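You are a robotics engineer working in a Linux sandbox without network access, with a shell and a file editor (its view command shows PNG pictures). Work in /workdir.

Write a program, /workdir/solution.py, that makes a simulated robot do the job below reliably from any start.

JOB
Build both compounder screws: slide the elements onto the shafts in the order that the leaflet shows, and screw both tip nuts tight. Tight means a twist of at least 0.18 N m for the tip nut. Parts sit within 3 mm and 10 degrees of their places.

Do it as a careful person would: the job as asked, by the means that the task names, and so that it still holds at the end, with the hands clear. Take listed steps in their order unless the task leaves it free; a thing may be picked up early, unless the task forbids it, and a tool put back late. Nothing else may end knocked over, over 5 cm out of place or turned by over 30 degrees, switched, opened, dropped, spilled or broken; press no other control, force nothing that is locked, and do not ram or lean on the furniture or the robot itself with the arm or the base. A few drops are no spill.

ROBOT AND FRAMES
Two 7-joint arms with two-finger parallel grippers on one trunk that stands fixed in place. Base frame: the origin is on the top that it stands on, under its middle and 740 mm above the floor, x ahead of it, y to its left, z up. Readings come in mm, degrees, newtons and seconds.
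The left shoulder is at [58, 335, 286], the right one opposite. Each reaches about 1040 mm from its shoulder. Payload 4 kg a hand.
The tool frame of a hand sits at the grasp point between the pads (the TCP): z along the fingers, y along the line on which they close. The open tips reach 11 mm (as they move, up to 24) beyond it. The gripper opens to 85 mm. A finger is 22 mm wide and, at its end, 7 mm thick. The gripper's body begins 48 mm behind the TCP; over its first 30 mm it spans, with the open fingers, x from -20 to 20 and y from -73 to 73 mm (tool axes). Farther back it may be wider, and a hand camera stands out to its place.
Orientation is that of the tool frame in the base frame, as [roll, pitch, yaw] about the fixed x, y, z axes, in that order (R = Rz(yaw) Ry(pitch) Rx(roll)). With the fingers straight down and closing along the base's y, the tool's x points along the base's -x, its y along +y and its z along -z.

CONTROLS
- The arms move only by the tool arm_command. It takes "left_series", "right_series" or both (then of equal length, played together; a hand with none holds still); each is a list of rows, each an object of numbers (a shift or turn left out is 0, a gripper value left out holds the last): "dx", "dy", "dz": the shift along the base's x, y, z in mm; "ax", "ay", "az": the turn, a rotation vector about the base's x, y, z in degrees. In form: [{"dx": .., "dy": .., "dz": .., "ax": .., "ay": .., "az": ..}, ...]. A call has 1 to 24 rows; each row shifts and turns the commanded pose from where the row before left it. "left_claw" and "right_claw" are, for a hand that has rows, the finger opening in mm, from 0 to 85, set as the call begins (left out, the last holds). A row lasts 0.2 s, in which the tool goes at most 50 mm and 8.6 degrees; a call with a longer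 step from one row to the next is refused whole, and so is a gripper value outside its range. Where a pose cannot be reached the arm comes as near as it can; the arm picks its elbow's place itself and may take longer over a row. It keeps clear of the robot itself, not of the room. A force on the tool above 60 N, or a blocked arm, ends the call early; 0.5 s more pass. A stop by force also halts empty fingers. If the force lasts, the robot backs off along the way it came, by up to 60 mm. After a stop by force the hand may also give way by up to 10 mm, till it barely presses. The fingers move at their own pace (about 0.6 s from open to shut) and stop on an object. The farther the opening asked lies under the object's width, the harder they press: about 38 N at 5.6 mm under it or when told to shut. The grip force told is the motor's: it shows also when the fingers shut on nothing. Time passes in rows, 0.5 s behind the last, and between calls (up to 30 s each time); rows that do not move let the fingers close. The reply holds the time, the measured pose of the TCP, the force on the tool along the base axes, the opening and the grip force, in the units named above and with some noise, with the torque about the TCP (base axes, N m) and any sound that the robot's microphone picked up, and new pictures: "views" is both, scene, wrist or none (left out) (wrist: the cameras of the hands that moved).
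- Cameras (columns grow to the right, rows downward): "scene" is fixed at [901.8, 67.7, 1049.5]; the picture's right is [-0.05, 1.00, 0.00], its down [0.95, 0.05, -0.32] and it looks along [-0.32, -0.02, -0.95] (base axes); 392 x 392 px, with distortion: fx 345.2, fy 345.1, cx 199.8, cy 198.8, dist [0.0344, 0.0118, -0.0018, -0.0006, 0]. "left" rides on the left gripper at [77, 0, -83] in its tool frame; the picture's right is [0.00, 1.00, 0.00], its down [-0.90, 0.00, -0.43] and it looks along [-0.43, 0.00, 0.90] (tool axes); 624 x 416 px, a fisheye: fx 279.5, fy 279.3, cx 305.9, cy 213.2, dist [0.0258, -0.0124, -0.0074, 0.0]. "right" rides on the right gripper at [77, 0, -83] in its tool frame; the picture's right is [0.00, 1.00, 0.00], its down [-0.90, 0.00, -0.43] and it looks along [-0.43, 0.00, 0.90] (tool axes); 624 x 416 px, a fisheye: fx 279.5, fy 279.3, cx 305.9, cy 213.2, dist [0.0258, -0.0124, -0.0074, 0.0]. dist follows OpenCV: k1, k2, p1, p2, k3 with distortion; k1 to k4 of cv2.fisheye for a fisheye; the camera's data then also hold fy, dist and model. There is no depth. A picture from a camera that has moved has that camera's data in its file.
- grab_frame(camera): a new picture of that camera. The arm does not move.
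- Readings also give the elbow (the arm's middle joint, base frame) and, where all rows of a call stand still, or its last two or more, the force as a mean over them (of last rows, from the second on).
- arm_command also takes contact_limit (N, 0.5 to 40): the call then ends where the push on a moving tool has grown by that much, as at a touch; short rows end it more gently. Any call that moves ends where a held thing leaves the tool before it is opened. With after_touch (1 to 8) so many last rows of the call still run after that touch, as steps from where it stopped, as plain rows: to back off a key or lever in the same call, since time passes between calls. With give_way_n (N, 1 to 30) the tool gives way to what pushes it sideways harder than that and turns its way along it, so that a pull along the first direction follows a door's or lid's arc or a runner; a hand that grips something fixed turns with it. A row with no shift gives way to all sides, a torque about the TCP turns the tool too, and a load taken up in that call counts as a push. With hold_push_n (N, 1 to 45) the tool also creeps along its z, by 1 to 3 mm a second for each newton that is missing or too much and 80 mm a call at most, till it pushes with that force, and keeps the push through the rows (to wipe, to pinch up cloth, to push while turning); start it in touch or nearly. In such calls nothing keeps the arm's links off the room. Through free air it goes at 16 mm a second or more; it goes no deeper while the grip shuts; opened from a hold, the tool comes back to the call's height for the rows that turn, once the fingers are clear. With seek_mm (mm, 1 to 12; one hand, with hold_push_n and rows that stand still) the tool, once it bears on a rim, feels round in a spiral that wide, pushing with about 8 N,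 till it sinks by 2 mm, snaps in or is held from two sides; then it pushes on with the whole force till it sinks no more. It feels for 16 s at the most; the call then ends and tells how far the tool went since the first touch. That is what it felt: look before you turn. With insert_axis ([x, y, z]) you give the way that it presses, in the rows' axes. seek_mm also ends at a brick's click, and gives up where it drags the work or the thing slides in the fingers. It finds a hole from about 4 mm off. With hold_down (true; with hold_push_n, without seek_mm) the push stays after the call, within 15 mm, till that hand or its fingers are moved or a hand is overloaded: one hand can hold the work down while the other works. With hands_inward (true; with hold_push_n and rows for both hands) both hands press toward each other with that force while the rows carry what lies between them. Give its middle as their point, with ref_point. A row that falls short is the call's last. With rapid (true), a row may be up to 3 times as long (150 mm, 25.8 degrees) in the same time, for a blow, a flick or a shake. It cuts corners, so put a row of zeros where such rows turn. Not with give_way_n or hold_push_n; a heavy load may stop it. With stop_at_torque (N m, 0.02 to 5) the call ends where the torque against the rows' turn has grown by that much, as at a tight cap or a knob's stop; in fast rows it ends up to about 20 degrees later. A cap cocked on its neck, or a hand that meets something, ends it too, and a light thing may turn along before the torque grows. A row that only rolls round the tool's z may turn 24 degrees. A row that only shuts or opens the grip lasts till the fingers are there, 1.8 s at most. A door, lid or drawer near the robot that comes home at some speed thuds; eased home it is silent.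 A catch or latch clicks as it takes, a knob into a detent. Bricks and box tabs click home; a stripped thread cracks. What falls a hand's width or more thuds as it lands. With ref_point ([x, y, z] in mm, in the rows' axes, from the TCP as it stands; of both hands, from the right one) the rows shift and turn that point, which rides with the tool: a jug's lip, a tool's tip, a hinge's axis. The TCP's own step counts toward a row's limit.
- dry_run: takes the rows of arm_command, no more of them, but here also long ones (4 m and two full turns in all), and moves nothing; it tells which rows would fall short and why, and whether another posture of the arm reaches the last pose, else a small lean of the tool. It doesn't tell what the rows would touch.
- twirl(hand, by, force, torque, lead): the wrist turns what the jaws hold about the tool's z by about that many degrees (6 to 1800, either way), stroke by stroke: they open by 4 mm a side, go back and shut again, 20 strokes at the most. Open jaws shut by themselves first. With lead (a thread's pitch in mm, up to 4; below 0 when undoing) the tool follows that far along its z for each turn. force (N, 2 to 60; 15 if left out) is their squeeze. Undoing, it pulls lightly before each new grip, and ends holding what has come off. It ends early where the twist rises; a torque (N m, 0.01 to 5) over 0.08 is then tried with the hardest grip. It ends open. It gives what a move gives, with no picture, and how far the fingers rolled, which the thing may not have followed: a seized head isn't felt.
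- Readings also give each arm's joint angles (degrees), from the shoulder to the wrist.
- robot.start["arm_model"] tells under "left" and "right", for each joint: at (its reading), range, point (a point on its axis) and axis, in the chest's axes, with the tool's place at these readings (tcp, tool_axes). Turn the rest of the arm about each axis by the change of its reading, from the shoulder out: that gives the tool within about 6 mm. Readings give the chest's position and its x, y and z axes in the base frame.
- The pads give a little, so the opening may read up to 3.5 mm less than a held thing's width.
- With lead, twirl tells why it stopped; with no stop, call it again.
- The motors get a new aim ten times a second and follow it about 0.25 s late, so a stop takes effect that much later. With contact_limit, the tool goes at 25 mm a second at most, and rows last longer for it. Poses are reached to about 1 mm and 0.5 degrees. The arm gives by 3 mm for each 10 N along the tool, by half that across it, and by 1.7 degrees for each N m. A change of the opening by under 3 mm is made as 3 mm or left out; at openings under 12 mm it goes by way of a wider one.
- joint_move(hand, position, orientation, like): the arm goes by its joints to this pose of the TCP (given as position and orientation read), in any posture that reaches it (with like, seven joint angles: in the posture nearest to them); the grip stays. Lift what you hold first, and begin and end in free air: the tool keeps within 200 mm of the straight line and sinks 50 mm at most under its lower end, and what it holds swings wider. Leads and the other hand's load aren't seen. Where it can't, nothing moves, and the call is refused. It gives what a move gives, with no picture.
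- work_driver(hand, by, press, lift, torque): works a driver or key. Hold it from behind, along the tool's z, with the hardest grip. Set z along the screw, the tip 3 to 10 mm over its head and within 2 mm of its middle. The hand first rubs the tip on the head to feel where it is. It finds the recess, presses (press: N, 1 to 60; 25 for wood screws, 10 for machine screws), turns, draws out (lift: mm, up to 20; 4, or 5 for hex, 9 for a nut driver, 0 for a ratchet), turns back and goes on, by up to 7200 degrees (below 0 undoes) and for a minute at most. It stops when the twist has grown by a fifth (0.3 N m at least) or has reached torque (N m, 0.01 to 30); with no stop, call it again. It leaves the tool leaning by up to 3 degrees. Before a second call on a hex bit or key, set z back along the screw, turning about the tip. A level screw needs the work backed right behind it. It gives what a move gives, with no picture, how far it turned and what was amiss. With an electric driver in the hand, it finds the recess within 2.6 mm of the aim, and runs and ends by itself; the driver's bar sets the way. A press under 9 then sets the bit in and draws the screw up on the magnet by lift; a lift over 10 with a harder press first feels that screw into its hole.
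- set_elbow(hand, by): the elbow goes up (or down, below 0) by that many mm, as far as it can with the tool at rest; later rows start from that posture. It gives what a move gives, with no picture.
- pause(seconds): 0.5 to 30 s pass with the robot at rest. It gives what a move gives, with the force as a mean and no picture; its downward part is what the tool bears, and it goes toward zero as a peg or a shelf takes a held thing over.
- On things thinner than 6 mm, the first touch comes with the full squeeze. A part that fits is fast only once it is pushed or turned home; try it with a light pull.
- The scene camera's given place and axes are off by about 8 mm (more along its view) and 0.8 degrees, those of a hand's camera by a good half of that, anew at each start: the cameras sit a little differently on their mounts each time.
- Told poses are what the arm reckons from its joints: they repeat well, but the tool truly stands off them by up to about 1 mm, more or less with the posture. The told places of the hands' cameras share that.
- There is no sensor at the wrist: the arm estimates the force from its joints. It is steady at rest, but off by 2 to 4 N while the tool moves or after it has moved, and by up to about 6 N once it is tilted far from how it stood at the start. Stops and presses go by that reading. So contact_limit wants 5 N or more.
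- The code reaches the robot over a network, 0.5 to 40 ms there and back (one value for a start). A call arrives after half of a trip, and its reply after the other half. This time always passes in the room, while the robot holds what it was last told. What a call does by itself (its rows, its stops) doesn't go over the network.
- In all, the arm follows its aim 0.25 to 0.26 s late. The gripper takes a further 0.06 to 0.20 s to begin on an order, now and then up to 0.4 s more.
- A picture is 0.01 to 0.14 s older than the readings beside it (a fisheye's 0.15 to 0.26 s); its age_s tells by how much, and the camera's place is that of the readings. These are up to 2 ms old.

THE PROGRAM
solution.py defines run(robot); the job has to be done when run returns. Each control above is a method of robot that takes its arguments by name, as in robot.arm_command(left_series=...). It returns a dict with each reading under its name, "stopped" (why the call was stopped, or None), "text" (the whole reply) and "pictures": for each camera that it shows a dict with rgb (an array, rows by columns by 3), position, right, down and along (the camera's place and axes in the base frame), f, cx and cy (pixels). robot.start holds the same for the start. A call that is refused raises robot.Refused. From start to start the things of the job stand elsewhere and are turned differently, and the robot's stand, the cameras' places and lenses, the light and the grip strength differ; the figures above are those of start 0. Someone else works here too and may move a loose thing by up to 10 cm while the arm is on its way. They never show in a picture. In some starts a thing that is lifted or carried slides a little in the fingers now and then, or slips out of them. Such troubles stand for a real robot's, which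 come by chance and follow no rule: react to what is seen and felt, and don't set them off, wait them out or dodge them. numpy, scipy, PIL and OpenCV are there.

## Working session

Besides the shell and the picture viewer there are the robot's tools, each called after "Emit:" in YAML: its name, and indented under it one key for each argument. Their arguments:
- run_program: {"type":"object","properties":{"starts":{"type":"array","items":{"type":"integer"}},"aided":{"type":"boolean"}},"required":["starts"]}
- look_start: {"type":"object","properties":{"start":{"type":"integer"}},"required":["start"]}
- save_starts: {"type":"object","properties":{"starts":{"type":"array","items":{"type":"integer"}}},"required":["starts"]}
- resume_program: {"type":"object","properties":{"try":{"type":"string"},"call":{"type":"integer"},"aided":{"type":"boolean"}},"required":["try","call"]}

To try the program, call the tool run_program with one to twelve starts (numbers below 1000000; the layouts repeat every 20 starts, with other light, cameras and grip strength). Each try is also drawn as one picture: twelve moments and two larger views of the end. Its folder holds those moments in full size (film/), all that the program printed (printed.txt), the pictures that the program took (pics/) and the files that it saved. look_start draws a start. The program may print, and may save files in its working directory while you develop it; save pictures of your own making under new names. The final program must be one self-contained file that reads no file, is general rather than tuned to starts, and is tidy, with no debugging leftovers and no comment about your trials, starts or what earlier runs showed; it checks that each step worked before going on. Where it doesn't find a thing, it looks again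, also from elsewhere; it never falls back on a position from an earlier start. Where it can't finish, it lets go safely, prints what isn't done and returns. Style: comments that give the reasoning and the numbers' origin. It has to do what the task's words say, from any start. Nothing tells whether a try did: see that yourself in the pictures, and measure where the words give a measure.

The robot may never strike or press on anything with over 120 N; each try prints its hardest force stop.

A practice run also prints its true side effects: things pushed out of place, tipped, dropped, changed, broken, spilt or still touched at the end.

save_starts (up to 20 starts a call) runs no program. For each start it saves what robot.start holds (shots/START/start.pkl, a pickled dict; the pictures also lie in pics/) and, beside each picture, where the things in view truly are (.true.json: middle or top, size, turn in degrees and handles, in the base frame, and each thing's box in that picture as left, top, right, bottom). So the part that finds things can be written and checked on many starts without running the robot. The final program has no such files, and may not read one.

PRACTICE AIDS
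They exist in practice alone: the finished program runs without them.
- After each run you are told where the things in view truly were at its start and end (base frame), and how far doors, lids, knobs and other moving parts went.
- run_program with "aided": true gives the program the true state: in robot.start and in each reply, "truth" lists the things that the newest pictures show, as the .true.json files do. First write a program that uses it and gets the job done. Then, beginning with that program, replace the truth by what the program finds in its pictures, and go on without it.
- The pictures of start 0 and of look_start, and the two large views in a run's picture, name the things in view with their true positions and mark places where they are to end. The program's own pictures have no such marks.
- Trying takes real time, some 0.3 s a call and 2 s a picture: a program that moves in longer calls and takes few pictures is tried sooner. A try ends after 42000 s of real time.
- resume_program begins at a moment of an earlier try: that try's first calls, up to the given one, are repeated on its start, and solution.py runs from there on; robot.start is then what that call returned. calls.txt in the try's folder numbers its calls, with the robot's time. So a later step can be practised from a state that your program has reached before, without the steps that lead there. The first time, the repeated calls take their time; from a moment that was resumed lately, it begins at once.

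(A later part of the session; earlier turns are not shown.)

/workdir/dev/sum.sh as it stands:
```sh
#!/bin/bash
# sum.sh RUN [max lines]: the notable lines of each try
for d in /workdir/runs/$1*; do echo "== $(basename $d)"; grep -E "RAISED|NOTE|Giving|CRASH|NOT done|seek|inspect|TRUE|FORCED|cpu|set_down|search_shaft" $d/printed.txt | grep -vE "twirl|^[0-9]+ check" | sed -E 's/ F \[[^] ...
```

Emit:
run_program:
  starts: [1000,1022,1044,1065,1086,1107,1136,1157,1178,1199]
  aided: false

```text
start 1000: the program ran to its end; ended at 1041 s after 355 calls; force stops 0; side effects: none; picture: runs/023_start1000/film.png
truly, at the start (base frame, mm): screw shaft stand middle [595.0, -11.0, 88.0], turned 2.0 degrees; long conveying element middle [201.0, -78.0, 19.0], turned 171.0 degrees; long conveying element middle [574.0, 169.0, 15.0], turned -75.0 degrees; short conveying element middle [283.0, -146.0, 13.0], turned -122.0 degrees; short conveying element middle [266.0, -322.0, 9.0], turned -58.0 degrees; kneading block middle [248.0, -219.0, 17.0], turned 37.0 degrees; kneading block middle [746.0, 397.0, 17.0], turned 41.0 degrees; long conveying element middle [321.0, -46.0, 19.0], turned 176.0 degrees; long conveying element middle [664.0, 364.0, 19.0], turned -42.0 degrees; toothed mixing element middle [784.0, 231.0, 12.0], turned 41.0 degrees; toothed mixing element middle [848.0, 331.0, 12.0], turned 157.0 degrees; short conveying element middle [648.0, 299.0, 13.0], turned 42.0 degrees; short conveying element middle [409.0, -147.0, 13.0], turned -41.0 degrees; tip nut middle [724.0, 179.0, 18.0], turned 41.0 degrees; tip nut middle [498.0, -143.0, 14.0], turned -123.0 degrees; compounder screw leaflet middle [272.0, 279.0, 133.0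], turned 41.0 degrees
truly, at the end (base frame, mm): screw shaft stand middle [595.0, -11.0, 88.0], turned 2.0 degrees; long conveying element middle [545.0, -12.0, 116.0], turned 0.0 degrees; long conveying element middle [645.0, -9.0, 43.0], turned -176.0 degrees; short conveying element middle [545.0, -12.0, 67.0], turned 2.0 degrees; short conveying element middle [645.0, -9.0, 156.0], turned 2.0 degrees; kneading block middle [545.0, -12.0, 88.0], turned -176.0 degrees; kneading block middle [645.0, -9.0, 88.0], turned -2.0 degrees; long conveying element middle [545.0, -12.0, 43.0], turned -2.0 degrees; long conveying element middle [645.0, -9.0, 116.0], turned -179.0 degrees; toothed mixing element middle [645.0, -9.0, 139.0], turned 4.0 degrees; toothed mixing element middle [545.0, -12.0, 139.0], turned 2.0 degrees; short conveying element middle [545.0, -12.0, 156.0], turned 1.0 degrees; short conveying element middle [645.0, -9.0, 67.0], turned -179.0 degrees; tip nut middle [645.0, -9.0, 178.0], turned 14.0 degrees; tip nut middle [545.0, -12.0, 178.0], turned -5.0 degrees; compounder screw leaflet middle [272.0, 279.0, 133.0], turned 41.0 degrees

start 1022: the program ran to its end; ended at 969 s after 317 calls; force stops 0; side effects: none; picture: runs/023_start1022/film.png
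truly, at the start (base frame, mm): screw shaft stand middle [424.0, 113.0, 88.0], turned 48.0 degrees; long conveying element middle [368.0, -63.0, 19.0], turned 51.0 degrees; long conveying element middle [645.0, 232.0, 19.0], turned 39.0 degrees; short conveying element middle [292.0, -69.0, 13.0], turned 132.0 degrees; short conveying element middle [425.0, -214.0, 9.0], turned 141.0 degrees; kneading block middle [385.0, -126.0, 17.0], turned -131.0 degrees; kneading block middle [711.0, 414.0, 17.0], turned 169.0 degrees; long conveying element middle [248.0, -179.0, 19.0], turned 141.0 degrees; long conveying element middle [774.0, 322.0, 19.0], turned -152.0 degrees; toothed mixing element middle [735.0, 187.0, 12.0], turned -89.0 degrees; toothed mixing element middle [783.0, 395.0, 12.0], turned -110.0 degrees; short conveying element middle [615.0, 148.0, 9.0], turned 76.0 degrees; short conveying element middle [201.0, -125.0, 13.0], turned -17.0 degrees; tip nut middle [689.0, 339.0, 18.0], turned 23.0 degrees; tip nut middle [283.0, -349.0, 14.0], turned -102.0 degrees; compounder screw leaflet middle [300.0, 309.0, 133.0], turned 52.0 degrees
truly, at the end (base frame, mm): screw shaft stand middle [424.0, 113.0, 88.0], turned 48.0 degrees; long conveying element middle [391.0, 76.0, 43.0], turned 44.0 degrees; long conveying element middle [457.0, 150.0, 43.0], turned -129.0 degrees; short conveying element middle [391.0, 76.0, 67.0], turned 48.0 degrees; short conveying element middle [457.0, 150.0, 156.0], turned -136.0 degrees; kneading block middle [391.0, 76.0, 88.0], turned 48.0 degrees; kneading block middle [457.0, 150.0, 89.0], turned 49.0 degrees; long conveying element middle [391.0, 76.0, 116.0], turned 44.0 degrees; long conveying element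 middle [457.0, 150.0, 116.0], turned 47.0 degrees; toothed mixing element middle [457.0, 150.0, 139.0], turned -136.0 degrees; toothed mixing element middle [391.0, 76.0, 139.0], turned 45.0 degrees; short conveying element middle [457.0, 150.0, 67.0], turned -129.0 degrees; short conveying element middle [391.0, 76.0, 156.0], turned -137.0 degrees; tip nut middle [457.0, 150.0, 180.0], turned 163.0 degrees; tip nut middle [391.0, 76.0, 178.0], turned 55.0 degrees; compounder screw leaflet middle [300.0, 309.0, 133.0], turned 52.0 degrees

start 1044: the program ran to its end; ended at 1018 s after 334 calls; force stops 0; side effects: none; picture: runs/023_start1044/film.png
truly, at the start (base frame, mm): screw shaft stand middle [412.0, 89.0, 88.0], turned -143.0 degrees; long conveying element middle [379.0, -182.0, 19.0], turned -74.0 degrees; long conveying element middle [625.0, 302.0, 19.0], turned -139.0 degrees; short conveying element middle [267.0, -46.0, 13.0], turned -69.0 degrees; short conveying element middle [161.0, -141.0, 13.0], turned -17.0 degrees; kneading block middle [429.0, -133.0, 17.0], turned -47.0 degrees; kneading block middle [849.0, 326.0, 17.0], turned 59.0 degrees; long conveying element middle [308.0, -153.0, 19.0], turned 113.0 degrees; long conveying element middle [700.0, 331.0, 19.0], turned -125.0 degrees; toothed mixing element middle [640.0, 360.0, 12.0], turned 132.0 degrees; toothed mixing element middle [822.0, 184.0, 8.0], turned 164.0 degrees; short conveying element middle [595.0, 237.0, 13.0], turned 99.0 degrees; short conveying element middle [260.0, -197.0, 13.0], turned -56.0 degrees; tip nut middle [751.0, 158.0, 18.0], turned 106.0 degrees; tip nut middle [247.0, -335.0, 14.0], turned -64.0 degrees; compounder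 screw leaflet middle [323.0, 292.0, 133.0], turned 44.0 degrees
truly, at the end (base frame, mm): screw shaft stand middle [412.0, 89.0, 88.0], turned -143.0 degrees; long conveying element middle [372.0, 59.0, 43.0], turned -147.0 degrees; long conveying element middle [452.0, 119.0, 116.0], turned -145.0 degrees; short conveying element middle [372.0, 59.0, 67.0], turned -143.0 degrees; short conveying element middle [451.0, 119.0, 156.0], turned -143.0 degrees; kneading block middle [372.0, 59.0, 88.0], turned -146.0 degrees; kneading block middle [452.0, 119.0, 88.0], turned -147.0 degrees; long conveying element middle [451.0, 119.0, 43.0], turned 38.0 degrees; long conveying element middle [372.0, 59.0, 116.0], turned -143.0 degrees; toothed mixing element middle [451.0, 119.0, 139.0], turned 36.0 degrees; toothed mixing element middle [372.0, 59.0, 139.0], turned 37.0 degrees; short conveying element middle [451.0, 119.0, 67.0], turned -145.0 degrees; short conveying element middle [372.0, 59.0, 156.0], turned -144.0 degrees; tip nut middle [451.0, 119.0, 178.0], turned 4.0 degrees; tip nut middle [372.0, 59.0, 178.0], turned 98.0 degrees; compounder screw leaflet middle [323.0, 292.0, 133.0], turned 44.0 degrees

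start 1065: the program ran to its end; ended at 1110 s after 357 calls; force stops 0; side effects: none; picture: runs/023_start1065/film.png
truly, at the start (base frame, mm): screw shaft stand middle [443.0, -230.0, 88.0], turned 133.0 degrees; long conveying element middle [609.0, -378.0, 19.0], turned -164.0 degrees; long conveying element middle [370.0, -104.0, 15.0], turned -107.0 degrees; short conveying element middle [759.0, -289.0, 13.0], turned 146.0 degrees; short conveying element middle [811.0, -387.0, 13.0], turned -78.0 degrees; kneading block middle [723.0, -384.0, 17.0], turned 170.0 degrees; kneading block middle [125.0, 28.0, 13.0], turned -117.0 degrees; long conveying element middle [683.0, -431.0, 19.0], turned 121.0 degrees; long conveying element middle [253.0, 48.0, 19.0], turned -12.0 degrees; toothed mixing element middle [373.0, 134.0, 12.0], turned -168.0 degrees; toothed mixing element middle [295.0, 274.0, 8.0], turned -131.0 degrees; short conveying element middle [342.0, 35.0, 13.0], turned -119.0 degrees; short conveying element middle [640.0, -313.0, 13.0], turned -5.0 degrees; tip nut middle [407.0, 62.0, 18.0], turned -53.0 degrees; tip nut middle [735.0, -487.0, 18.0], turned -63.0 degrees; compounder screw leaflet middle [343.0, -333.0, 133.0], turned 132.0 degrees
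truly, at the end (base frame, mm): screw shaft stand middle [442.0, -230.0, 88.0], turned 133.0 degrees; long conveying element middle [476.0, -267.0, 43.0], turned -49.0 degrees; long conveying element middle [409.0, -193.0, 43.0], turned 135.0 degrees; short conveying element middle [476.0, -267.0, 156.0], turned -46.0 degrees; short conveying element middle [409.0, -193.0, 156.0], turned 135.0 degrees; kneading block middle [476.0, -267.0, 88.0], turned -44.0 degrees; kneading block middle [408.0, -193.0, 88.0], turned -45.0 degrees; long conveying element middle [476.0, -267.0, 116.0], turned -47.0 degrees; long conveying element middle [409.0, -193.0, 116.0], turned 131.0 degrees; toothed mixing element middle [476.0, -267.0, 139.0], turned 131.0 degrees; toothed mixing element middle [408.0, -193.0, 139.0], turned 135.0 degrees; short conveying element middle [408.0, -193.0, 67.0], turned -49.0 degrees; short conveying element middle [476.0, -267.0, 67.0], turned 132.0 degrees; tip nut middle [409.0, -193.0, 178.0], turned 112.0 degrees; tip nut middle [476.0, -267.0, 178.0], turned 137.0 degrees; compounder screw leaflet middle [343.0, -333.0, 133.0], turned 132.0 degrees

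start 1086: the program ran to its end; ended at 1023 s after 328 calls; force stops 0; side effects: none; picture: runs/023_start1086/film.png
truly, at the start (base frame, mm): screw shaft stand middle [443.0, 153.0, 88.0], turned 36.0 degrees; long conveying element middle [181.0, -152.0, 19.0], turned 144.0 degrees; long conveying element middle [642.0, 136.0, 15.0], turned 178.0 degrees; short conveying element middle [305.0, -206.0, 13.0], turned 76.0 degrees; short conveying element middle [410.0, -224.0, 9.0], turned -10.0 degrees; kneading block middle [274.0, -77.0, 17.0], turned -132.0 degrees; kneading block middle [793.0, 332.0, 17.0], turned -30.0 degrees; long conveying element middle [419.0, -150.0, 19.0], turned 34.0 degrees; long conveying element middle [708.0, 336.0, 19.0], turned 72.0 degrees; toothed mixing element middle [759.0, 191.0, 12.0], turned -43.0 degrees; toothed mixing element middle [869.0, 288.0, 12.0], turned 143.0 degrees; short conveying element middle [729.0, 246.0, 13.0], turned -120.0 degrees; short conveying element middle [227.0, -107.0, 13.0], turned 172.0 degrees; tip nut middle [726.0, 148.0, 18.0], turned -73.0 degrees; tip nut middle [123.0, -170.0, 18.0], turned 107.0 degrees; compounder screw leaflet middle [244.0, 235.0, 133.0], turned 40.0 degrees
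truly, at the end (base frame, mm): screw shaft stand middle [443.0, 153.0, 88.0], turned 36.0 degrees; long conveying element middle [403.0, 123.0, 116.0], turned 37.0 degrees; long conveying element middle [483.0, 183.0, 43.0], turned -141.0 degrees; short conveying element middle [403.0, 123.0, 156.0], turned -147.0 degrees; short conveying element middle [483.0, 183.0, 156.0], turned 38.0 degrees; kneading block middle [403.0, 123.0, 88.0], turned -143.0 degrees; kneading block middle [483.0, 183.0, 88.0], turned -147.0 degrees; long conveying element middle [403.0, 123.0, 43.0], turned 34.0 degrees; long conveying element middle [483.0, 183.0, 116.0], turned 39.0 degrees; toothed mixing element middle [483.0, 183.0, 139.0], turned 36.0 degrees; toothed mixing element middle [403.0, 123.0, 139.0], turned -145.0 degrees; short conveying element middle [483.0, 183.0, 67.0], turned 36.0 degrees; short conveying element middle [403.0, 123.0, 67.0], turned 34.0 degrees; tip nut middle [483.0, 183.0, 178.0], turned -14.0 degrees; tip nut middle [403.0, 123.0, 178.0], turned -59.0 degrees

start 1107: the program ran to its end; ended at 1346 s after 532 calls; force stops 0; side effects: none; picture: runs/023_start1107/film.png
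truly, at the start (base frame, mm): screw shaft stand middle [431.0, 35.0, 88.0], turned -56.0 degrees; long conveying element middle [462.0, -264.0, 19.0], turned -76.0 degrees; long conveying element middle [509.0, 256.0, 19.0], turned -124.0 degrees; short conveying element middle [569.0, -349.0, 13.0], turned 78.0 degrees; short conveying element middle [455.0, -395.0, 13.0], turned 100.0 degrees; kneading block middle [556.0, -270.0, 17.0], turned 6.0 degrees; kneading block middle [440.0, 422.0, 17.0], turned 134.0 degrees; long conveying element middle [405.0, -182.0, 19.0], turned -55.0 degrees; long conveying element middle [457.0, 326.0, 19.0], turned 62.0 degrees; toothed mixing element middle [563.0, 353.0, 12.0], turned -32.0 degrees; toothed mixing element middle [517.0, 417.0, 12.0], turned -134.0 degrees; short conveying element middle [406.0, 217.0, 13.0], turned 126.0 degrees; short conveying element middle [594.0, -181.0, 13.0], turned 122.0 degrees; tip nut middle [601.0, 210.0, 18.0], turned -76.0 degrees; tip nut middle [502.0, -461.0, 14.0], turned -54.0 degrees; second element tray middle [490.0, 313.0, 6.0], turned 98.0 degrees
truly, at the end (base frame, mm): screw shaft stand middle [431.0, 35.0, 88.0], turned -56.0 degrees; long conveying element middle [459.0, -6.0, 116.0], turned 123.0 degrees; long conveying element middle [403.0, 76.0, 43.0], turned 125.0 degrees; short conveying element middle [459.0, -7.0, 156.0], turned -55.0 degrees; short conveying element middle [403.0, 76.0, 156.0], turned 120.0 degrees; kneading block middle [459.0, -6.0, 88.0], turned -52.0 degrees; kneading block middle [403.0, 76.0, 88.0], turned -57.0 degrees; long conveying element middle [403.0, 76.0, 116.0], turned 126.0 degrees; long conveying element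 middle [459.0, -6.0, 43.0], turned 128.0 degrees; toothed mixing element middle [403.0, 76.0, 139.0], turned 124.0 degrees; toothed mixing element middle [459.0, -7.0, 139.0], turned 124.0 degrees; short conveying element middle [403.0, 76.0, 67.0], turned -54.0 degrees; short conveying element middle [459.0, -7.0, 67.0], turned -57.0 degrees; tip nut middle [459.0, -6.0, 178.0], turned 154.0 degrees; tip nut middle [403.0, 76.0, 178.0], turned 19.0 degrees; near end flap middle [450.0, -735.0, 1.0], turned to 150.0 degrees (shut 0.0, open 170.0)
truly, parts that move: near end flap turns from 0 (shut) to 170 (open) degrees: 150 at the start, 150 to 150 on the way, 150 at the end

start 1136: the program ran to its end; ended at 1377 s after 489 calls; force stops 0; side effects: none; picture: runs/023_start1136/film.png
truly, at the start (base frame, mm): screw shaft stand middle [443.0, 125.0, 88.0], turned 53.0 degrees; long conveying element middle [279.0, -176.0, 19.0], turned -96.0 degrees; long conveying element middle [633.0, 152.0, 15.0], turned 38.0 degrees; short conveying element middle [254.0, -49.0, 13.0], turned -86.0 degrees; short conveying element middle [404.0, -238.0, 9.0], turned 160.0 degrees; kneading block middle [184.0, -154.0, 17.0], turned -39.0 degrees; kneading block middle [680.0, 397.0, 17.0], turned 60.0 degrees; long conveying element middle [371.0, -78.0, 19.0], turned 52.0 degrees; long conveying element middle [640.0, 328.0, 19.0], turned 60.0 degrees; toothed mixing element middle [800.0, 304.0, 12.0], turned 4.0 degrees; toothed mixing element middle [769.0, 440.0, 8.0], turned 117.0 degrees; short conveying element middle [711.0, 271.0, 13.0], turned -122.0 degrees; short conveying element middle [321.0, -236.0, 13.0], turned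 -10.0 degrees; tip nut middle [730.0, 184.0, 18.0], turned 60.0 degrees; tip nut middle [141.0, -227.0, 14.0], turned 114.0 degrees; compounder screw leaflet middle [234.0, 224.0, 133.0], turned 48.0 degrees
truly, at the end (base frame, mm): screw shaft stand middle [443.0, 125.0, 88.0], turned 53.0 degrees; long conveying element middle [413.0, 85.0, 116.0], turned -124.0 degrees; long conveying element middle [473.0, 165.0, 43.0], turned 51.0 degrees; short conveying element middle [413.0, 85.0, 67.0], turned 54.0 degrees; short conveying element middle [473.0, 166.0, 156.0], turned 49.0 degrees; kneading block middle [413.0, 85.0, 88.0], turned -129.0 degrees; kneading block middle [473.0, 166.0, 88.0], turned -129.0 degrees; long conveying element middle [413.0, 85.0, 43.0], turned -128.0 degrees; long conveying element middle [473.0, 166.0, 116.0], turned -127.0 degrees; toothed mixing element middle [473.0, 166.0, 139.0], turned -127.0 degrees; toothed mixing element middle [413.0, 85.0, 139.0], turned 54.0 degrees; short conveying element middle [473.0, 165.0, 67.0], turned -126.0 degrees; short conveying element middle [413.0, 85.0, 156.0], turned -126.0 degrees; tip nut middle [473.0, 165.0, 178.0], turned -161.0 degrees; tip nut middle [413.0, 85.0, 178.0], turned 155.0 degrees

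start 1157: the program ran to its end; ended at 1003 s after 325 calls; force stops 0; side effects: none; picture: runs/023_start1157/film.png
truly, at the start (base frame, mm): screw shaft stand middle [435.0, 121.0, 88.0], turned -109.0 degrees; long conveying element middle [185.0, -157.0, 19.0], turned -147.0 degrees; long conveying element middle [617.0, 134.0, 15.0], turned -143.0 degrees; short conveying element middle [275.0, -61.0, 13.0], turned 23.0 degrees; short conveying element middle [282.0, -264.0, 13.0], turned 7.0 degrees; kneading block middle [267.0, -154.0, 17.0], turned 159.0 degrees; kneading block middle [752.0, 112.0, 13.0], turned -48.0 degrees; long conveying element middle [383.0, -119.0, 19.0], turned -24.0 degrees; long conveying element middle [817.0, 250.0, 19.0], turned 146.0 degrees; toothed mixing element middle [758.0, 279.0, 12.0], turned 154.0 degrees; toothed mixing element middle [780.0, 368.0, 12.0], turned 66.0 degrees; short conveying element middle [586.0, 263.0, 13.0], turned -107.0 degrees; short conveying element middle [381.0, -197.0, 13.0], turned 56.0 degrees; tip nut middle [727.0, 174.0, 18.0], turned -67.0 degrees; tip nut middle [279.0, -361.0, 14.0], turned 45.0 degrees; first element tray middle [282.0, -153.0, 6.0], turned 46.0 degrees
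truly, at the end (base frame, mm): screw shaft stand middle [435.0, 121.0, 88.0], turned -109.0 degrees; long conveying element middle [419.0, 73.0, 116.0], turned 74.0 degrees; long conveying element middle [451.0, 168.0, 43.0], turned -107.0 degrees; short conveying element middle [419.0, 73.0, 67.0], turned -106.0 degrees; short conveying element middle [419.0, 73.0, 156.0], turned -110.0 degrees; kneading block middle [419.0, 73.0, 88.0], turned 68.0 degrees; kneading block middle [451.0, 168.0, 88.0], turned 70.0 degrees; long conveying element middle [419.0, 73.0, 43.0], turned -111.0 degrees; long conveying element middle [451.0, 168.0, 116.0], turned -108.0 degrees; toothed mixing element middle [451.0, 168.0, 139.0], turned 73.0 degrees; toothed mixing element middle [419.0, 73.0, 139.0], turned -108.0 degrees; short conveying element middle [451.0, 168.0, 67.0], turned 68.0 degrees; short conveying element middle [451.0, 168.0, 156.0], turned 71.0 degrees; tip nut middle [451.0, 168.0, 178.0], turned -174.0 degrees; tip nut middle [419.0, 73.0, 178.0], turned 155.0 degrees

start 1178: the program ran to its end; ended at 1237 s after 453 calls; force stops 0; side effects: none; picture: runs/023_start1178/film.png
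truly, at the start (base frame, mm): screw shaft stand middle [450.0, 146.0, 88.0], turned 29.0 degrees; long conveying element middle [260.0, -102.0, 19.0], turned 7.0 degrees; long conveying element middle [708.0, 243.0, 19.0], turned 20.0 degrees; short conveying element middle [420.0, -121.0, 13.0], turned 122.0 degrees; short conveying element middle [136.0, -220.0, 9.0], turned 179.0 degrees; kneading block middle [286.0, -19.0, 17.0], turned -69.0 degrees; kneading block middle [766.0, 456.0, 13.0], turned -49.0 degrees; long conveying element middle [338.0, -83.0, 19.0], turned -151.0 degrees; long conveying element middle [660.0, 379.0, 19.0], turned -102.0 degrees; toothed mixing element middle [777.0, 237.0, 12.0], turned 49.0 degrees; toothed mixing element middle [758.0, 375.0, 12.0], turned 176.0 degrees; short conveying element middle [597.0, 129.0, 9.0], turned -42.0 degrees; short conveying element middle [310.0, -232.0, 13.0], turned -144.0 degrees; tip nut middle [723.0, 140.0, 18.0], turned -134.0 degrees; tip nut middle [211.0, -201.0, 18.0], turned -35.0 degrees; compounder screw leaflet middle [288.0, 272.0, 133.0], turned 39.0 degrees
truly, at the end (base frame, mm): screw shaft stand middle [450.0, 146.0, 88.0], turned 29.0 degrees; long conveying element middle [407.0, 122.0, 116.0], turned 28.0 degrees; long conveying element middle [494.0, 170.0, 43.0], turned -155.0 degrees; short conveying element middle [407.0, 122.0, 156.0], turned -155.0 degrees; short conveying element middle [407.0, 122.0, 67.0], turned 28.0 degrees; kneading block middle [407.0, 122.0, 88.0], turned -149.0 degrees; kneading block middle [494.0, 170.0, 88.0], turned 26.0 degrees; long conveying element middle [407.0, 122.0, 43.0], turned 26.0 degrees; long conveying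 element middle [494.0, 170.0, 116.0], turned 27.0 degrees; toothed mixing element middle [407.0, 122.0, 139.0], turned -153.0 degrees; toothed mixing element middle [494.0, 170.0, 139.0], turned 29.0 degrees; short conveying element middle [494.0, 170.0, 67.0], turned -148.0 degrees; short conveying element middle [494.0, 170.0, 156.0], turned 28.0 degrees; tip nut middle [494.0, 170.0, 178.0], turned 177.0 degrees; tip nut middle [407.0, 122.0, 178.0], turned 137.0 degrees; compounder screw leaflet middle [288.0, 272.0, 133.0], turned 39.0 degrees

start 1199: the program ran to its end; ended at 998 s after 330 calls; force stops 0; side effects: none; picture: runs/023_start1199/film.png
truly, at the start (base frame, mm): screw shaft stand middle [441.0, 112.0, 88.0], turned -157.0 degrees; long conveying element middle [230.0, -95.0, 19.0], turned 45.0 degrees; long conveying element middle [703.0, 264.0, 19.0], turned -85.0 degrees; short conveying element middle [301.0, -210.0, 13.0], turned 30.0 degrees; short conveying element middle [174.0, -156.0, 13.0], turned 80.0 degrees; kneading block middle [386.0, -124.0, 17.0], turned -127.0 degrees; kneading block middle [670.0, 449.0, 13.0], turned -39.0 degrees; long conveying element middle [271.0, -136.0, 19.0], turned -103.0 degrees; long conveying element middle [736.0, 360.0, 19.0], turned 117.0 degrees; toothed mixing element middle [767.0, 230.0, 12.0], turned 45.0 degrees; toothed mixing element middle [808.0, 313.0, 12.0], turned 143.0 degrees; short conveying element middle [626.0, 135.0, 9.0], turned -45.0 degrees; short conveying element middle [272.0, -41.0, 13.0], turned -100.0 degrees; tip nut middle [711.0, 173.0, 18.0], turned 45.0 degrees; tip nut middle [395.0, -246.0, 14.0], turned -155.0 degrees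; compounder screw leaflet middle [301.0, 273.0, 133.0], turned 44.0 degrees
truly, at the end (base frame, mm): screw shaft stand middle [441.0, 112.0, 88.0], turned -157.0 degrees; long conveying element middle [395.0, 92.0, 116.0], turned -160.0 degrees; long conveying element middle [487.0, 131.0, 43.0], turned -154.0 degrees; short conveying element middle [487.0, 132.0, 156.0], turned -157.0 degrees; short conveying element middle [395.0, 92.0, 156.0], turned -157.0 degrees; kneading block middle [395.0, 92.0, 88.0], turned -153.0 degrees; kneading block middle [487.0, 132.0, 88.0], turned -158.0 degrees; long conveying element middle [395.0, 92.0, 43.0], turned 27.0 degrees; long conveying element middle [487.0, 132.0, 116.0], turned 20.0 degrees; toothed mixing element middle [487.0, 132.0, 139.0], turned 24.0 degrees; toothed mixing element middle [395.0, 92.0, 139.0], turned 21.0 degrees; short conveying element middle [487.0, 132.0, 67.0], turned 25.0 degrees; short conveying element middle [395.0, 92.0, 67.0], turned -160.0 degrees; tip nut middle [487.0, 132.0, 178.0], turned -151.0 degrees; tip nut middle [395.0, 92.0, 178.0], turned -9.0 degrees; compounder screw leaflet middle [301.0, 273.0, 133.0], turned 44.0 degrees
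```

```bash
cd /workdir; grep -v "^   parts" runs/023_start1022/printed.txt | cut -c1-250 | tail -42 | head -38
```

```text
506 pick (<l short[425.8, -213.5, 0.0, 139.9]/0.46/0 az360 t0 l4 s1 f180> (1)) -> <l short[425.8, -213.5, 0.0, 139.9]/0.46/0 az361 t0 l4 s1 f180>
510 carry (<l short[425.8, -213.5, 0.0, 139.9]/0.46/0 az361 t0 l4 s1 f180>) -> [457.4, 150.4, 177.0]
    . 515 l arm_c [457.2, 151.0, 194.7] F [0.5, 0.9, 2.2] q [49, 26, 35, 99, -17, 60, -97] w 34.6  
515 thread (<l short[425.8, -213.5, 0.0, 139.9]/0.46/0 az361 t0 l4 s1 f180> [457.4, 150.4, 177.0]) -> [457.4, 150.4, 177.0]
    . 517 l arm_c [457.6, 150.5, 174.8] F [1.4, -2.8, 3.1] q [48, 28, 34, 101, -18, 57, -96] w 34.6  
    . 519 l arm_c [457.3, 150.8, 191.1] F [1.2, 1.2, 0.2] q [48, 26, 35, 100, -17, 59, -97] w 47.7  
522 slide_on (<l short[425.8, -213.5, 0.0, 139.9]/0.46/0 az361 t0 l4 s1 f180> [457.4, 150.4, 177.0]) -> None
522 choose (nut (0 1)) -> <l nut[689.0, 340.3, 4.0, 11.2]/0.15/0 az91 t0 l4 s1 f90>
527 check (nut[688.7, 338.6, 4.0, 11.2]/0.15/0 (v) (12 12 0 90)) -> None
530 check (nut[688.9, 339.4, 4.0, 11.2]/0.15/0 (v v) (1.50 1.50 0 5)) -> None
    . 532 l arm_c [688.6, 339.8, 29.0] F [0.1, 1.3, 2.9] q [2, 59, 8, 62, -8, 59, -86] w 39.7  
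535 pick (<l nut[688.9, 339.4, 4.0, 11.2]/0.15/0 az91 t0 l4 s1 f90> (0 1)) -> <l nut[688.9, 339.4, 4.0, 11.2]/0.15/0 az91 t0 l4 s1 f90>
545 carry (<l nut[688.9, 339.4, 4.0, 11.2]/0.15/0 az91 t0 l4 s1 f90>) -> [457.9, 150.3, 177.0]
    . 549 l arm_c [457.4, 150.3, 197.3] F [-0.2, 1.6, 5.4] q [5, 27, -27, 97, 14, 60, 105] w 26.9  
549 thread (<l nut[688.9, 339.4, 4.0, 11.2]/0.15/0 az91 t0 l4 s1 f90> [457.9, 150.3, 177.0]) -> [457.9, 150.3, 177.0]
    . 557 l arm_c [457.8, 151.0, 195.6] F [-0.4, 0.3, 2.5] q [12, 25, -18, 98, 8, 59, 58] w 39.7  
    NOTE 621 l twirl [457.5, 150.7, 191.9] F [0.0, 2.2, 1.6] q [-17, 44, -72, 98, 45, 72, 175] w 40.3  {'fingers rolled': 870.0, 'strokes': 6}
    NOTE 690 l twirl [457.2, 150.6, 189.6] F [-0.5, 0.7, 0.1] q [-4, 30, -43, 98, 23, 60, 100] w 40.0  {'fingers rolled': 660.0, 'strokes': 6}
    NOTE 720 l twirl [457.5, 151.0, 189.5] F [-0.4, 0.7, -0.8] q [4, 27, -29, 98, 14, 58, 57] w 40.3 the twist at the wrist rose to the torque asked for {'fingers rolled': 154.0, 'strokes': 4}
    NOTE 726 l twirl [457.7, 150.9, 189.5] F [0.5, 0.5, -0.2] q [-2, 29, -39, 98, 21, 59, 92] w 40.3  {'fingers rolled': 40.0, 'strokes': 1}
732 tighten (1 [457.9, 150.3, 177.0]) -> None
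732 choose (nut (0)) -> <l nut[282.5, -349.5, 0.0, 146.2]/0.15/0 az266 t10 l4 s0 f270>
738 check (nut[283.7, -348.5, 0.0, 146.2]/0.15/0 (v) (12 12 0 90)) -> None
740 check (nut[283.8, -348.5, 0.0, 146.2]/0.15/0 (v v) (1.50 1.50 0 5)) -> None
    . 742 l arm_c [284.3, -346.4, 27.0] F [0.4, 2.2, 0.6] q [66, 65, -9, 51, 5, 56, 22] w 40.3  
745 pick (<l nut[283.8, -348.5, 0.0, 146.2]/0.15/0 az266 t10 l4 s0 f270> (0)) -> <l nut[283.8, -348.5, 0.0, 146.2]/0.15/0 az266 t10 l4 s0 f270>
752 carry (<l nut[283.8, -348.5, 0.0, 146.2]/0.15/0 az266 t10 l4 s0 f270>) -> [390.9, 76.2, 177.0]
    . 756 l arm_c [390.4, 73.5, 198.6] F [-0.6, -1.0, 3.4] q [66, 27, 32, 98, -6, 64, -112] w 26.9  
756 thread (<l nut[283.8, -348.5, 0.0, 146.2]/0.15/0 az266 t10 l4 s0 f270> [390.9, 76.2, 177.0]) -> [390.9, 76.2, 177.0]
    . 763 l arm_c [391.2, 76.7, 195.9] F [1.4, -0.8, 1.9] q [55, 22, 24, 102, -10, 58, -77] w 38.7  
    NOTE 828 l twirl [391.3, 76.3, 192.4] F [1.1, 0.3, 0.7] q [7, 29, -45, 100, 23, 61, 71] w 40.3  {'fingers rolled': 900.0, 'strokes': 6}
    NOTE 889 l twirl [391.1, 75.4, 189.4] F [-0.2, 1.9, 0.4] q [-7, 48, -81, 100, 50, 77, 175] w 40.3  {'fingers rolled': 850.0, 'strokes': 6}
    NOTE 946 l twirl [391.1, 75.8, 189.4] F [0.2, 1.0, 0.9] q [5, 30, -49, 101, 26, 61, 5] w 40.0 the twist at the wrist rose to the torque asked for {'fingers rolled': 377.0, 'strokes': 6}
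    NOTE 960 l twirl [390.9, 76.2, 189.4] F [-0.1, 1.1, 1.6] q [1, 33, -55, 101, 30, 62, 27] w 40.3 the twist at the wrist rose to the torque asked for {'fingers rolled': 11.0, 'strokes': 2}
964 tighten (0 [390.9, 76.2, 177.0]) -> None
Shaft 1: built, nut tight.
Shaft 2: built, nut tight.
cpu 78 sim 969 pics 56
```

```bash
cd /workdir && bash dev/sum.sh 023 16 150
```

```text
== 023_start1000
162 pick (<r long[321.4, -46.0, 4.0, -4.5]/0.51/0 az56 t0 l10 s0 f0> (0)) RAISED Lost('the long part is not where it was seen')
179 seek (long [321.4, -46.0, 4.0]) -> None
    NOTE 366 l arm_c [200.9, -78.6, 95.1] w 26.8  3 (left hand): the held thing left the tool; the commanded pose is no 
366 pick (<l long[201.4, -78.2, 4.0, 171.8]/0.53/0 az232 t0 l10 s0 f0> (0 1)) RAISED Lost('the part slipped out of the fingers')
388 seek (long [200.9, -78.6, 95.1]) -> None
cpu 98 sim 1041 pics 68
== 023_start1022
cpu 78 sim 969 pics 56
== 023_start1044
    NOTE 145 r arm_c [371.6, 59.4, 143.9] w 47.2  {'heard': 'thud'}
264 pick (<l kneading[428.3, -132.5, 4.0, 131.7]/0.46/0 az182 t0 l10 s0 f0> (0 1)) RAISED Lost('the kneading part is not where it was seen')
289 seek (kneading [428.3, -132.5, 4.0]) -> None
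cpu 87 sim 1018 pics 62
== 023_start1065
151 pick (<l long[370.1, -104.1, 0.0, 73.2]/0.63/0 az403 t0 l4 s0 f0> (0 1)) RAISED Lost('the long part is not where it was seen')
174 seek (long [370.1, -104.1, 0.0]) -> None
    NOTE 245 r arm_c [476.6, -266.5, 143.7] w 46.8  {'heard': 'thud'}
    NOTE 612 r arm_c [411.3, 18.4, 89.5] w 18.8  7 (right hand): the held thing left the tool; the commanded pose is n 
612 carry (<r nut[407.5, 61.2, 4.0, 168.8]/0.17/0 az479 t10 l4 s0 f0>) RAISED Lost('the part slipped out of the fingers')
636 seek (nut [411.3, 18.4, 89.5]) -> None
cpu 100 sim 1110 pics 68
== 023_start1086
    NOTE 200 l arm_c [686.2, 244.8, 87.8] w 24.0  6 (left hand): the held thing left the tool; the commanded pose is no 
200 carry (<l short[729.4, 245.3, 4.0, 59.9]/0.50/0 az71 t0 l4 s1 f180>) RAISED Lost('the part slipped out of the fingers')
218 seek (short [686.2, 244.8, 87.8]) -> None
cpu 89 sim 1023 pics 62
== 023_start1107
134 pick (<r long[404.5, -182.4, 4.0, 124.8]/0.59/0 az455 t0 l17 s1 f180> (0 1)) RAISED Lost('the long part is not where it was seen')
153 seek (long [404.5, -182.4, 4.0]) -> None
    NOTE 238 l arm_c [406.4, 216.7, 88.1] w 26.8  3 (left hand): the held thing left the tool; the commanded pose is no 
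238 pick (<l short[405.8, 217.1, 4.0, 126.3]/0.56/0 az206 t0 l4 s0 f180> (0 1)) RAISED Lost('the part slipped out of the fingers')
250 seek (short [406.4, 216.7, 88.1]) -> None
    NOTE 619 r arm_c [481.8, -350.0, 88.7] w 18.7  4 (right hand): the held thing left the tool; the commanded pose is n 
619 carry (<r nut[501.1, -462.1, 0.0, 67.5]/0.15/0 az108 t0 l4 s1 f90>) RAISED Lost('the part slipped out of the fingers')
677 inspect (nut [490.8, -397.0, 4.0]) -> True
677 seek (nut [481.8, -350.0, 88.7]) -> None
    NOTE 958 l arm_c [521.2, 265.1, 155.4] w 84.8  {'left hand out of reach, approached as far as the arm can': 'row 1 (row 1: joint 6, 7 at its end (
    NOTE 960 l arm_c [520.4, 265.4, 155.3] w 84.8  {'left hand out of reach, approached as far as the arm can': 'row 1 (row 1: joint 6, 7 at its end (
    NOTE 963 l arm_c [519.5, 266.3, 155.1] w 84.8  {'left hand out of reach, approached as far as the arm can': 'row 1 (row 1: joint 6, 7 at its end (
963 seek (nut [501.7, 221.9, 4.0]) -> None
963 set_down (<l nut[490.2, -399.8, 4.0, 100.7]/0.28/0/LEAN132m15 az281 t60 l4 sNone f0.0>) -> None
    NOTE 973 l arm_c [518.3, 266.0, 155.2] w 39.6  {'left hand out of reach, approached as far as the arm can': 'row 1 (row 1: joint 6, 7 at its end (
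    NOTE 975 l arm_c [517.6, 265.1, 154.2] w 39.6  {'left hand out of reach, approached as far as the arm can': 'row 1 (row 1: joint 6, 7 at its end (
== 023_start1136
    NOTE 299 l arm_c [599.6, 231.8, 88.4] w 23.6  16 (left hand): the held thing left the tool; the commanded pose is n 
299 carry (<l short[710.6, 271.0, 4.0, 58.4]/0.43/0 az398 t0 l4 s1 f180>) RAISED Lost('the part slipped out of the fingers')
315 seek (short [599.6, 231.8, 88.4]) -> None
    NOTE 375 l arm_c [284.6, -78.2, 88.0] w 27.5  17 (left hand): the held thing left the tool; the commanded pose is n 
375 carry (<l kneading[183.9, -154.3, 4.0, 140.9]/0.55/0 az171 t0 l4 s0 f0>) RAISED Lost('the part slipped out of the fingers')
400 seek (kneading [284.6, -78.2, 88.0]) -> None
    NOTE 506 l arm_c [354.0, -32.3, 94.5] w 26.8  15 (left hand): the held thing left the tool; the commanded pose is n 
506 carry (<l long[279.2, -176.1, 4.0, 83.8]/0.56/0 az273 t0 l10 s0 f180>) RAISED Lost('the part slipped out of the fingers')
530 seek (long [354.0, -32.3, 94.5]) -> None
    NOTE 664 l arm_c [580.4, 221.7, 89.2] w 27.5  20 (left hand): the held thing left the tool; the commanded pose is n 
664 carry (<l toothed[768.8, 439.8, 0.0, 117.1]/0.50/0 az436 t10 l4 s0 f180>) RAISED Lost('the part slipped out of the fingers')
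680 seek (toothed [580.4, 221.7, 89.2]) -> None
776 seek (short None) -> None
    NOTE 828 l arm_c [726.9, 184.3, 90.6] w 15.7  3 (left hand): the held thing left the tool; the commanded pose is no 
828 pick (<l nut[729.3, 183.9, 4.0, 101.2]/0.16/0 az361 t10 l4 s1 f270> (0 1)) RAISED Lost('the part slipped out of the fingers')
844 seek (nut [726.9, 184.3, 90.6]) -> None
== 023_start1157
cpu 77 sim 1003 pics 56
== 023_start1178
    NOTE 301 l arm_c [284.6, -18.8, 88.9] w 25.2  3 (left hand): the held thing left the tool; the commanded pose is no 
301 pick (<l kneading[285.3, -19.3, 4.0, 111.4]/0.56/0 az341 t0 l4 s0 f180> (0 1)) RAISED Lost('the part slipped out of the fingers')
324 seek (kneading [284.6, -18.8, 88.9]) -> None
    NOTE 455 l arm_c [347.7, 11.9, 94.1] w 27.3  20 (left hand): the held thing left the tool; the commanded pose is n 
455 carry (<l long[258.9, -102.5, 4.0, 7.3]/0.60/0 az228 t0 l10 s0 f180>) RAISED Lost('the part slipped out of the fingers')
511 inspect (long [336.7, 0.9, 4.0]) -> True
511 seek (long [347.7, 11.9, 94.1]) -> None
558 seek (long [331.2, -42.4, 4.0]) -> None
558 set_down (<l long[334.9, -4.9, 4.0, 218.5]/0.45/0/LEAN18m20 az399 t0 l17 sNone f0.0>) -> None
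cpu 119 sim 1237 pics 78
== 023_start1199
235 pick (<l short[299.3, -211.0, 4.0, 28.6]/0.52/0 az69 t0 l4 s0 f0> (0)) RAISED Lost('the short part is not where it was seen')
258 seek (short [299.3, -211.0, 4.0]) -> None
cpu 88 sim 998 pics 62
```

```bash
cd /workdir && python - <<'EOF'
import re, glob
for d in sorted(glob.glob('runs/01[678]*')+glob.glob('runs/023*')):
    out=[]; prev=''
    for l in open(d+'/printed.txt'):
        if ' twirl ' in l:
            z=float(re.search(r'twirl \[[^,]*,[^,]*, ([^\]]*)\]',l).group(1)); r=re.search(r"rolled': ([-\d.]+), 'strokes': (\d+)",l)
            if ' twirl ' not in prev:
                m=re.search(r'arm_c \[[^,]*,[^,]*, ([^\]]*)\]',prev); out.append('| %s'%(m.group(1)[1:] if m else '?'))
            out.append('%s%s/%s@%.1f'%(r.group(1)[:-2] if r else '?', '*' if 'torque asked' in l else '!' if 'twist' in l or 'stop' in l else '', r.group(2) if r else '', z-100))
        prev=l
    print(d[5:].replace('_start',':'), ' '.join(out))
EOF
```

```text
016:421 | 95.8 900/6@93.6 900/6@91.9 373*/5@91.4 40/2@91.2 | 96.4 880/6@93.5 900/6@91.1 373*/5@89.7 40/2@89.6
016:463 | 95.8 900/6@93.9 900/6@91.8 336*/4@90.5 40/1@90.7 | 95.9 880/6@93.3 900/6@90.7 373*/5@89.2 40/2@89.1
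017:605 | 96.8 900/6@94.3 840/6@92.2 425*/5@91.0 2*/2@90.9 | 96.7 840/6@93.7 720/5@90.7 579*/6@89.3 2*/2@89.2
017:626 | 97.3 900/6@94.7 900/6@92.1 352*/4@91.5 27*/2@91.3 | 95.9 900/6@93.3 850/6@90.7 399*/5@90.4 40/2@90.1
017:647 | 96.2 900/6@94.4 900/6@91.8 355*/4@90.5 40/2@90.2 | 95.8 900/6@94.7 740/5@93.8 501*/5@92.3 21*/2@92.3
018:708 | 96.2 900/6@93.3 750/5@91.2 520*/5@89.8 2*/2@89.7 | 97.2 900/6@94.6 840/6@93.2 405*/5@91.1 40/1@91.2
018:729 | 96.2 870/6@93.5 900/6@90.6 373*/5@89.1 1*/2@88.9 | 96.5 900/6@95.4 840/6@92.4 399*/5@90.7 17*/2@90.8
018:750 | 96.2 860/6@93.2 900/6@90.0 399*/5@89.0 8*/2@89.0 | 96.7 900/6@94.0 850/6@90.9 398*/5@90.2 2*/2@90.0
018:771 | 95.9 860/6@94.2 900/6@91.9 373*/5@91.4 40/2@91.1 | 96.0 900/6@93.4 840/6@91.7 416*/5@90.9 40/2@90.8
018:792 | 96.8 860/6@93.1 900/6@90.4 373*/5@89.3 1*/2@89.0 | 96.3 900/6@93.0 840/6@89.3 400*/6@88.8 11*/2@88.7
018:813 | 95.6 900/6@93.4 900/6@90.3 336*/4@89.0 2*/2@88.9 | 96.2 900/6@93.2 740/5@91.0 502*/5@90.5 2*/2@90.5
018:834 | 96.4 860/6@94.2 900/6@91.4 389*/5@90.5 22*/2@90.6 | 95.5 900/6@93.4 850/6@91.7 399*/5@91.7 2*/2@91.9
018:855 | 96.9 900/6@93.3 760/5@90.7 485*/5@88.5 40/2@88.4 | 95.6 900/6@92.9 830/6@90.8 438*/5@90.3 1*/2@90.1
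023:1000 | 97.2 900/6@94.6 900/6@91.7 322*/4@89.9 1*/2@89.9 | 96.9 880/6@95.1 900/6@93.6 373*/5@92.2 2*/2@92.1
023:1022 | 95.6 870/6@91.9 660/6@89.6 154*/4@89.5 40/1@89.5 | 95.9 900/6@92.4 850/6@89.4 377*/6@89.4 11*/2@89.4
023:1044 | 96.7 870/6@94.3 900/6@92.7 373*/5@91.3 2*/2@91.1 | 96.0 900/6@93.1 850/6@90.3 412*/5@90.0 40/2@89.9
023:1065 | 96.2 890/6@92.5 900/6@90.2 372*/5@89.3 2*/2@89.3 | 96.5 900/6@93.1 840/6@90.3 399*/5@88.8 2*/2@88.7
023:1086 | 96.7 900/6@93.5 900/6@90.3 351*/4@88.8 2*/2@88.6 | 96.1 850/6@93.4 900/6@90.8 399*/5@89.1 2*/2@89.1
023:1107 | 95.4 900/6@92.6 900/6@90.9 342*/4@90.2 1*/2@90.0 | 96.4 900/6@93.4 900/6@89.7 342*/4@89.1 1*/2@89.0
023:1136 | 96.2 880/6@92.8 900/6@89.2 341*/5@89.1 7*/2@89.0 | 96.3 900/6@94.1 900/6@91.4 332*/4@90.3 1*/2@90.1
023:1157 | 96.3 860/6@92.7 900/6@90.5 398*/5@90.5 2*/2@90.5 | 96.7 900/6@93.3 820/6@89.6 433*/5@88.7 2*/2@88.7
023:1178 | 95.9 900/6@93.1 850/6@90.1 399*/5@89.2 40/2@89.2 | 96.0 900/6@93.5 750/5@91.5 502*/5@89.8 1*/2@89.5
023:1199 | 97.0 900/6@95.0 900/6@91.9 348*/4@90.7 1*/2@90.5 | 95.4 900/6@92.5 850/6@90.0 398*/5@89.5 2*/2@89.6
```

```bash
cd /workdir && grep -v "^   parts" runs/023_start1107/printed.txt | sed -E "s/left hand out of reach, approached as far as the arm can/OOR/; s/ F \[[^]]*\]//" | cut -c1-200 | awk '{t=($1=="."||$1=="NOTE")?$2:$1} (t+0>=880 && t+0<=1130) {p=1} (t+0>1130){p=0} p' | head -60; grep -n "" runs/023_start1107/calls.txt | sed -n '1,3p' | cut -c1-200
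```

```text
    NOTE 889 l twirl [459.6, -6.3, 190.2] q [17, 40, -40, 80, 25, 69, 104] w 40.9 the twist at the wrist rose to the torque asked for {'fingers rolled': 342.0, 'strokes': 4}
    NOTE 901 l twirl [459.4, -6.5, 190.0] q [17, 41, -42, 80, 28, 70, 113] w 40.9 the twist at the wrist rose to the torque asked for {'fingers rolled': 1.0, 'strokes': 2}
907 tighten (1 [459.2, -6.5, 177.0]) -> None
907 choose (nut (0)) -> <l nut[490.2, -399.8, 4.0, 100.7]/0.28/0/LEAN132m15 az281 t60 l4 sNone f0.0>
    . 916 l arm_c [487.9, -383.2, 28.5] q [48, 70, -4, 72, 58, -29, -35] w 40.9  
919 pick (<l nut[490.2, -399.8, 4.0, 100.7]/0.28/0/LEAN132m15 az281 t60 l4 sNone f0.0> (0)) -> <l nut[490.2, -399.8, 4.0, 100.7]/0.28/0/LEAN132m15 az281 t60 l4 sNone f0.0>
    . 932 l arm_c [503.5, 211.1, 33.4] q [58, 69, 56, 81, 157, -72, -111] w 26.8  11 (left hand): the force on the tool changed by as much as was asked 
    NOTE 958 l arm_c [521.2, 265.1, 155.4] q [48, 85, 121, 98, 100, -117, -175] w 84.8  {'OOR': 'row 1 (row 1: joint 6, 7 at its end (1 is at the shoulder); short by 3.0 mm and 8.0 degrees)'}
    NOTE 960 l arm_c [520.4, 265.4, 155.3] q [48, 85, 121, 99, 100, -117, -175] w 84.8  {'OOR': 'row 1 (row 1: joint 6, 7 at its end (1 is at the shoulder); short by 3.0 mm and 7.0 degrees)'}
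    NOTE 963 l arm_c [519.5, 266.3, 155.1] q [48, 85, 121, 99, 100, -117, -175] w 84.8  {'OOR': 'row 1 (row 1: joint 6, 7 at its end (1 is at the shoulder); short by 3.0 mm and 7.0 degrees)'}
963 scan ((v v v) [501.7, 221.9, 0.0] 200) -> None
963 seek (nut [501.7, 221.9, 4.0]) -> None
963 set_down (<l nut[490.2, -399.8, 4.0, 100.7]/0.28/0/LEAN132m15 az281 t60 l4 sNone f0.0>) -> None
963 choose (nut (0)) -> <l nut[503.3, 213.5, 4.0, 56.2]/0.14/0 az76 t0 l4 s0 f270>
    NOTE 973 l arm_c [518.3, 266.0, 155.2] q [48, 85, 121, 99, 101, -117, -176] w 39.6  {'OOR': 'row 1 (row 1: joint 6, 7 at its end (1 is at the shoulder); short by 35.0 mm and 6.0 degrees)'}
    NOTE 975 l arm_c [517.6, 265.1, 154.2] q [48, 85, 121, 100, 100, -117, -176] w 39.6  {'OOR': 'row 1 (row 1: joint 6, 7 at its end (1 is at the shoulder); short by 35.0 mm and 6.0 degrees)'}
    NOTE 978 l arm_c [516.4, 265.0, 153.8] q [48, 85, 121, 100, 101, -117, -175] w 39.6  {'OOR': 'row 1 (row 1: joint 6, 7 at its end (1 is at the shoulder); short by 35.0 mm and 6.0 degrees)'}
978 pick (<l nut[503.3, 213.5, 4.0, 56.2]/0.14/0 az76 t0 l4 s0 f270> (0)) RAISED Setback('the left arm did not get there: out of reach')
Trying again: the left arm did not get there: out of reach.
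978 choose (nut (0)) -> <l nut[503.3, 213.5, 4.0, 56.2]/0.14/1 az66 t0 l4 s0 f270>
    NOTE 980 l arm_c [514.5, 262.9, 152.1] q [49, 85, 121, 100, 101, -117, -175] w 39.6  {'OOR': 'row 1 (row 1: joint 6, 7 at its end (1 is at the shoulder); short by 33.0 mm and 4.0 degrees)'}
    NOTE 983 l arm_c [512.4, 261.8, 150.9] q [49, 86, 121, 101, 100, -117, -176] w 39.6  {'OOR': 'row 1 (row 1: joint 6, 7 at its end (1 is at the shoulder); short by 32.0 mm and 4.0 degrees)'}
    NOTE 985 l arm_c [511.0, 259.7, 149.8] q [49, 86, 121, 101, 101, -117, -176] w 39.6  {'OOR': 'row 1 (row 1: joint 6, 7 at its end (1 is at the shoulder); short by 32.0 mm and 4.0 degrees)'}
986 pick (<l nut[503.3, 213.5, 4.0, 56.2]/0.14/1 az66 t0 l4 s0 f270> (0)) RAISED Setback('the left arm did not get there: out of reach')
Trying again: the left arm did not get there: out of reach.
986 choose (nut (0)) -> <l nut[503.3, 213.5, 4.0, 56.2]/0.14/2 az236 t0 l4 s0 f90>
    NOTE 1022 l arm_c [550.5, 233.1, 160.7] q [47, 83, 117, 90, 98, -118, -175] w 85.1  {'OOR': 'row 1 (row 1: joint 6, 7 at its end (1 is at the shoulder); short by 1.0 mm and 7.0 degrees)'}
    NOTE 1024 l arm_c [550.3, 234.4, 160.8] q [47, 83, 117, 90, 98, -118, -175] w 85.1  {'OOR': 'row 1 (row 1: joint 6, 7 at its end (1 is at the shoulder); short by 1.0 mm and 7.0 degrees)'}
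    NOTE 1026 l arm_c [549.5, 235.1, 160.7] q [47, 83, 117, 90, 98, -118, -176] w 85.1  {'OOR': 'row 1 (row 1: joint 6, 7 at its end (1 is at the shoulder); short by 1.0 mm and 7.0 degrees)'}
1027 scan ((v v v) [503.3, 213.5, 0.0] 200) -> None
1027 suspects ((v v v) nut [503.3, 213.5, 0.0]) -> ([503.3, 212.5, 4.0])
    NOTE 1070 l arm_c [473.2, 232.8, 107.1] q [47, 81, 105, 103, 103, -117, -175] w 85.1  {'OOR': 'row 2 (row 2: joint 6, 7 at its end (1 is at the shoulder); short by 8.0 mm and 7.0 degrees)'}
    NOTE 1073 l arm_c [472.2, 233.5, 107.2] q [47, 81, 105, 103, 103, -117, -175] w 85.1  {'OOR': 'row 1 (row 1: joint 6, 7 at its end (1 is at the shoulder); short by 7.0 mm and 7.0 degrees)'}
    NOTE 1075 l arm_c [470.8, 232.9, 107.2] q [47, 81, 105, 103, 103, -117, -175] w 85.1  {'OOR': 'row 1 (row 1: joint 6, 7 at its end (1 is at the shoulder); short by 7.0 mm and 7.0 degrees)'}
    NOTE 1077 l arm_c [470.4, 234.6, 107.2] q [47, 81, 105, 104, 103, -117, -175] w 85.1  {'OOR': 'row 1 (row 1: joint 6, 7 at its end (1 is at the shoulder); short by 2.0 mm and 7.0 degrees)'}
    NOTE 1080 l arm_c [469.5, 235.4, 107.1] q [47, 81, 105, 104, 103, -117, -176] w 85.1  {'OOR': 'row 1 (row 1: joint 6, 7 at its end (1 is at the shoulder); short by 2.0 mm and 7.0 degrees)'}
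    NOTE 1082 l arm_c [469.0, 235.7, 107.1] q [47, 81, 105, 104, 103, -117, -175] w 85.1  {'OOR': 'row 1 (row 1: joint 6, 7 at its end (1 is at the shoulder); short by 2.0 mm and 7.0 degrees)'}
1112 inspect (nut [503.3, 212.5, 4.0]) -> True
1112 seek (nut [503.3, 213.5, 4.0]) -> None
1112 choose (nut (0)) -> <r nut[503.6, 215.0, 4.0, 489.4]/0.16/0 az799 t10 l4 s0 f270>
1119 check (nut[503.4, 213.4, 4.0, 489.4]/0.16/0 (v) (12 12 0 90)) -> None
1122 check (nut[503.5, 213.5, 4.0, 489.4]/0.16/0 (v v) (1.50 1.50 0 5)) -> None
    . 1125 r arm_c [502.2, 211.2, 30.8] q [45, 63, -9, 55, 3, 54, 29] w 38.9  
1127 pick (<r nut[503.5, 213.5, 4.0, 489.4]/0.16/0 az799 t10 l4 s0 f270> (0)) -> <r nut[503.5, 213.5, 4.0, 489.4]/0.16/0 az799 t10 l4 s0 f270>
1:1 1.4 s arm_command
2:2 5.9 s arm_command
3:3 6.7 s set_elbow
```

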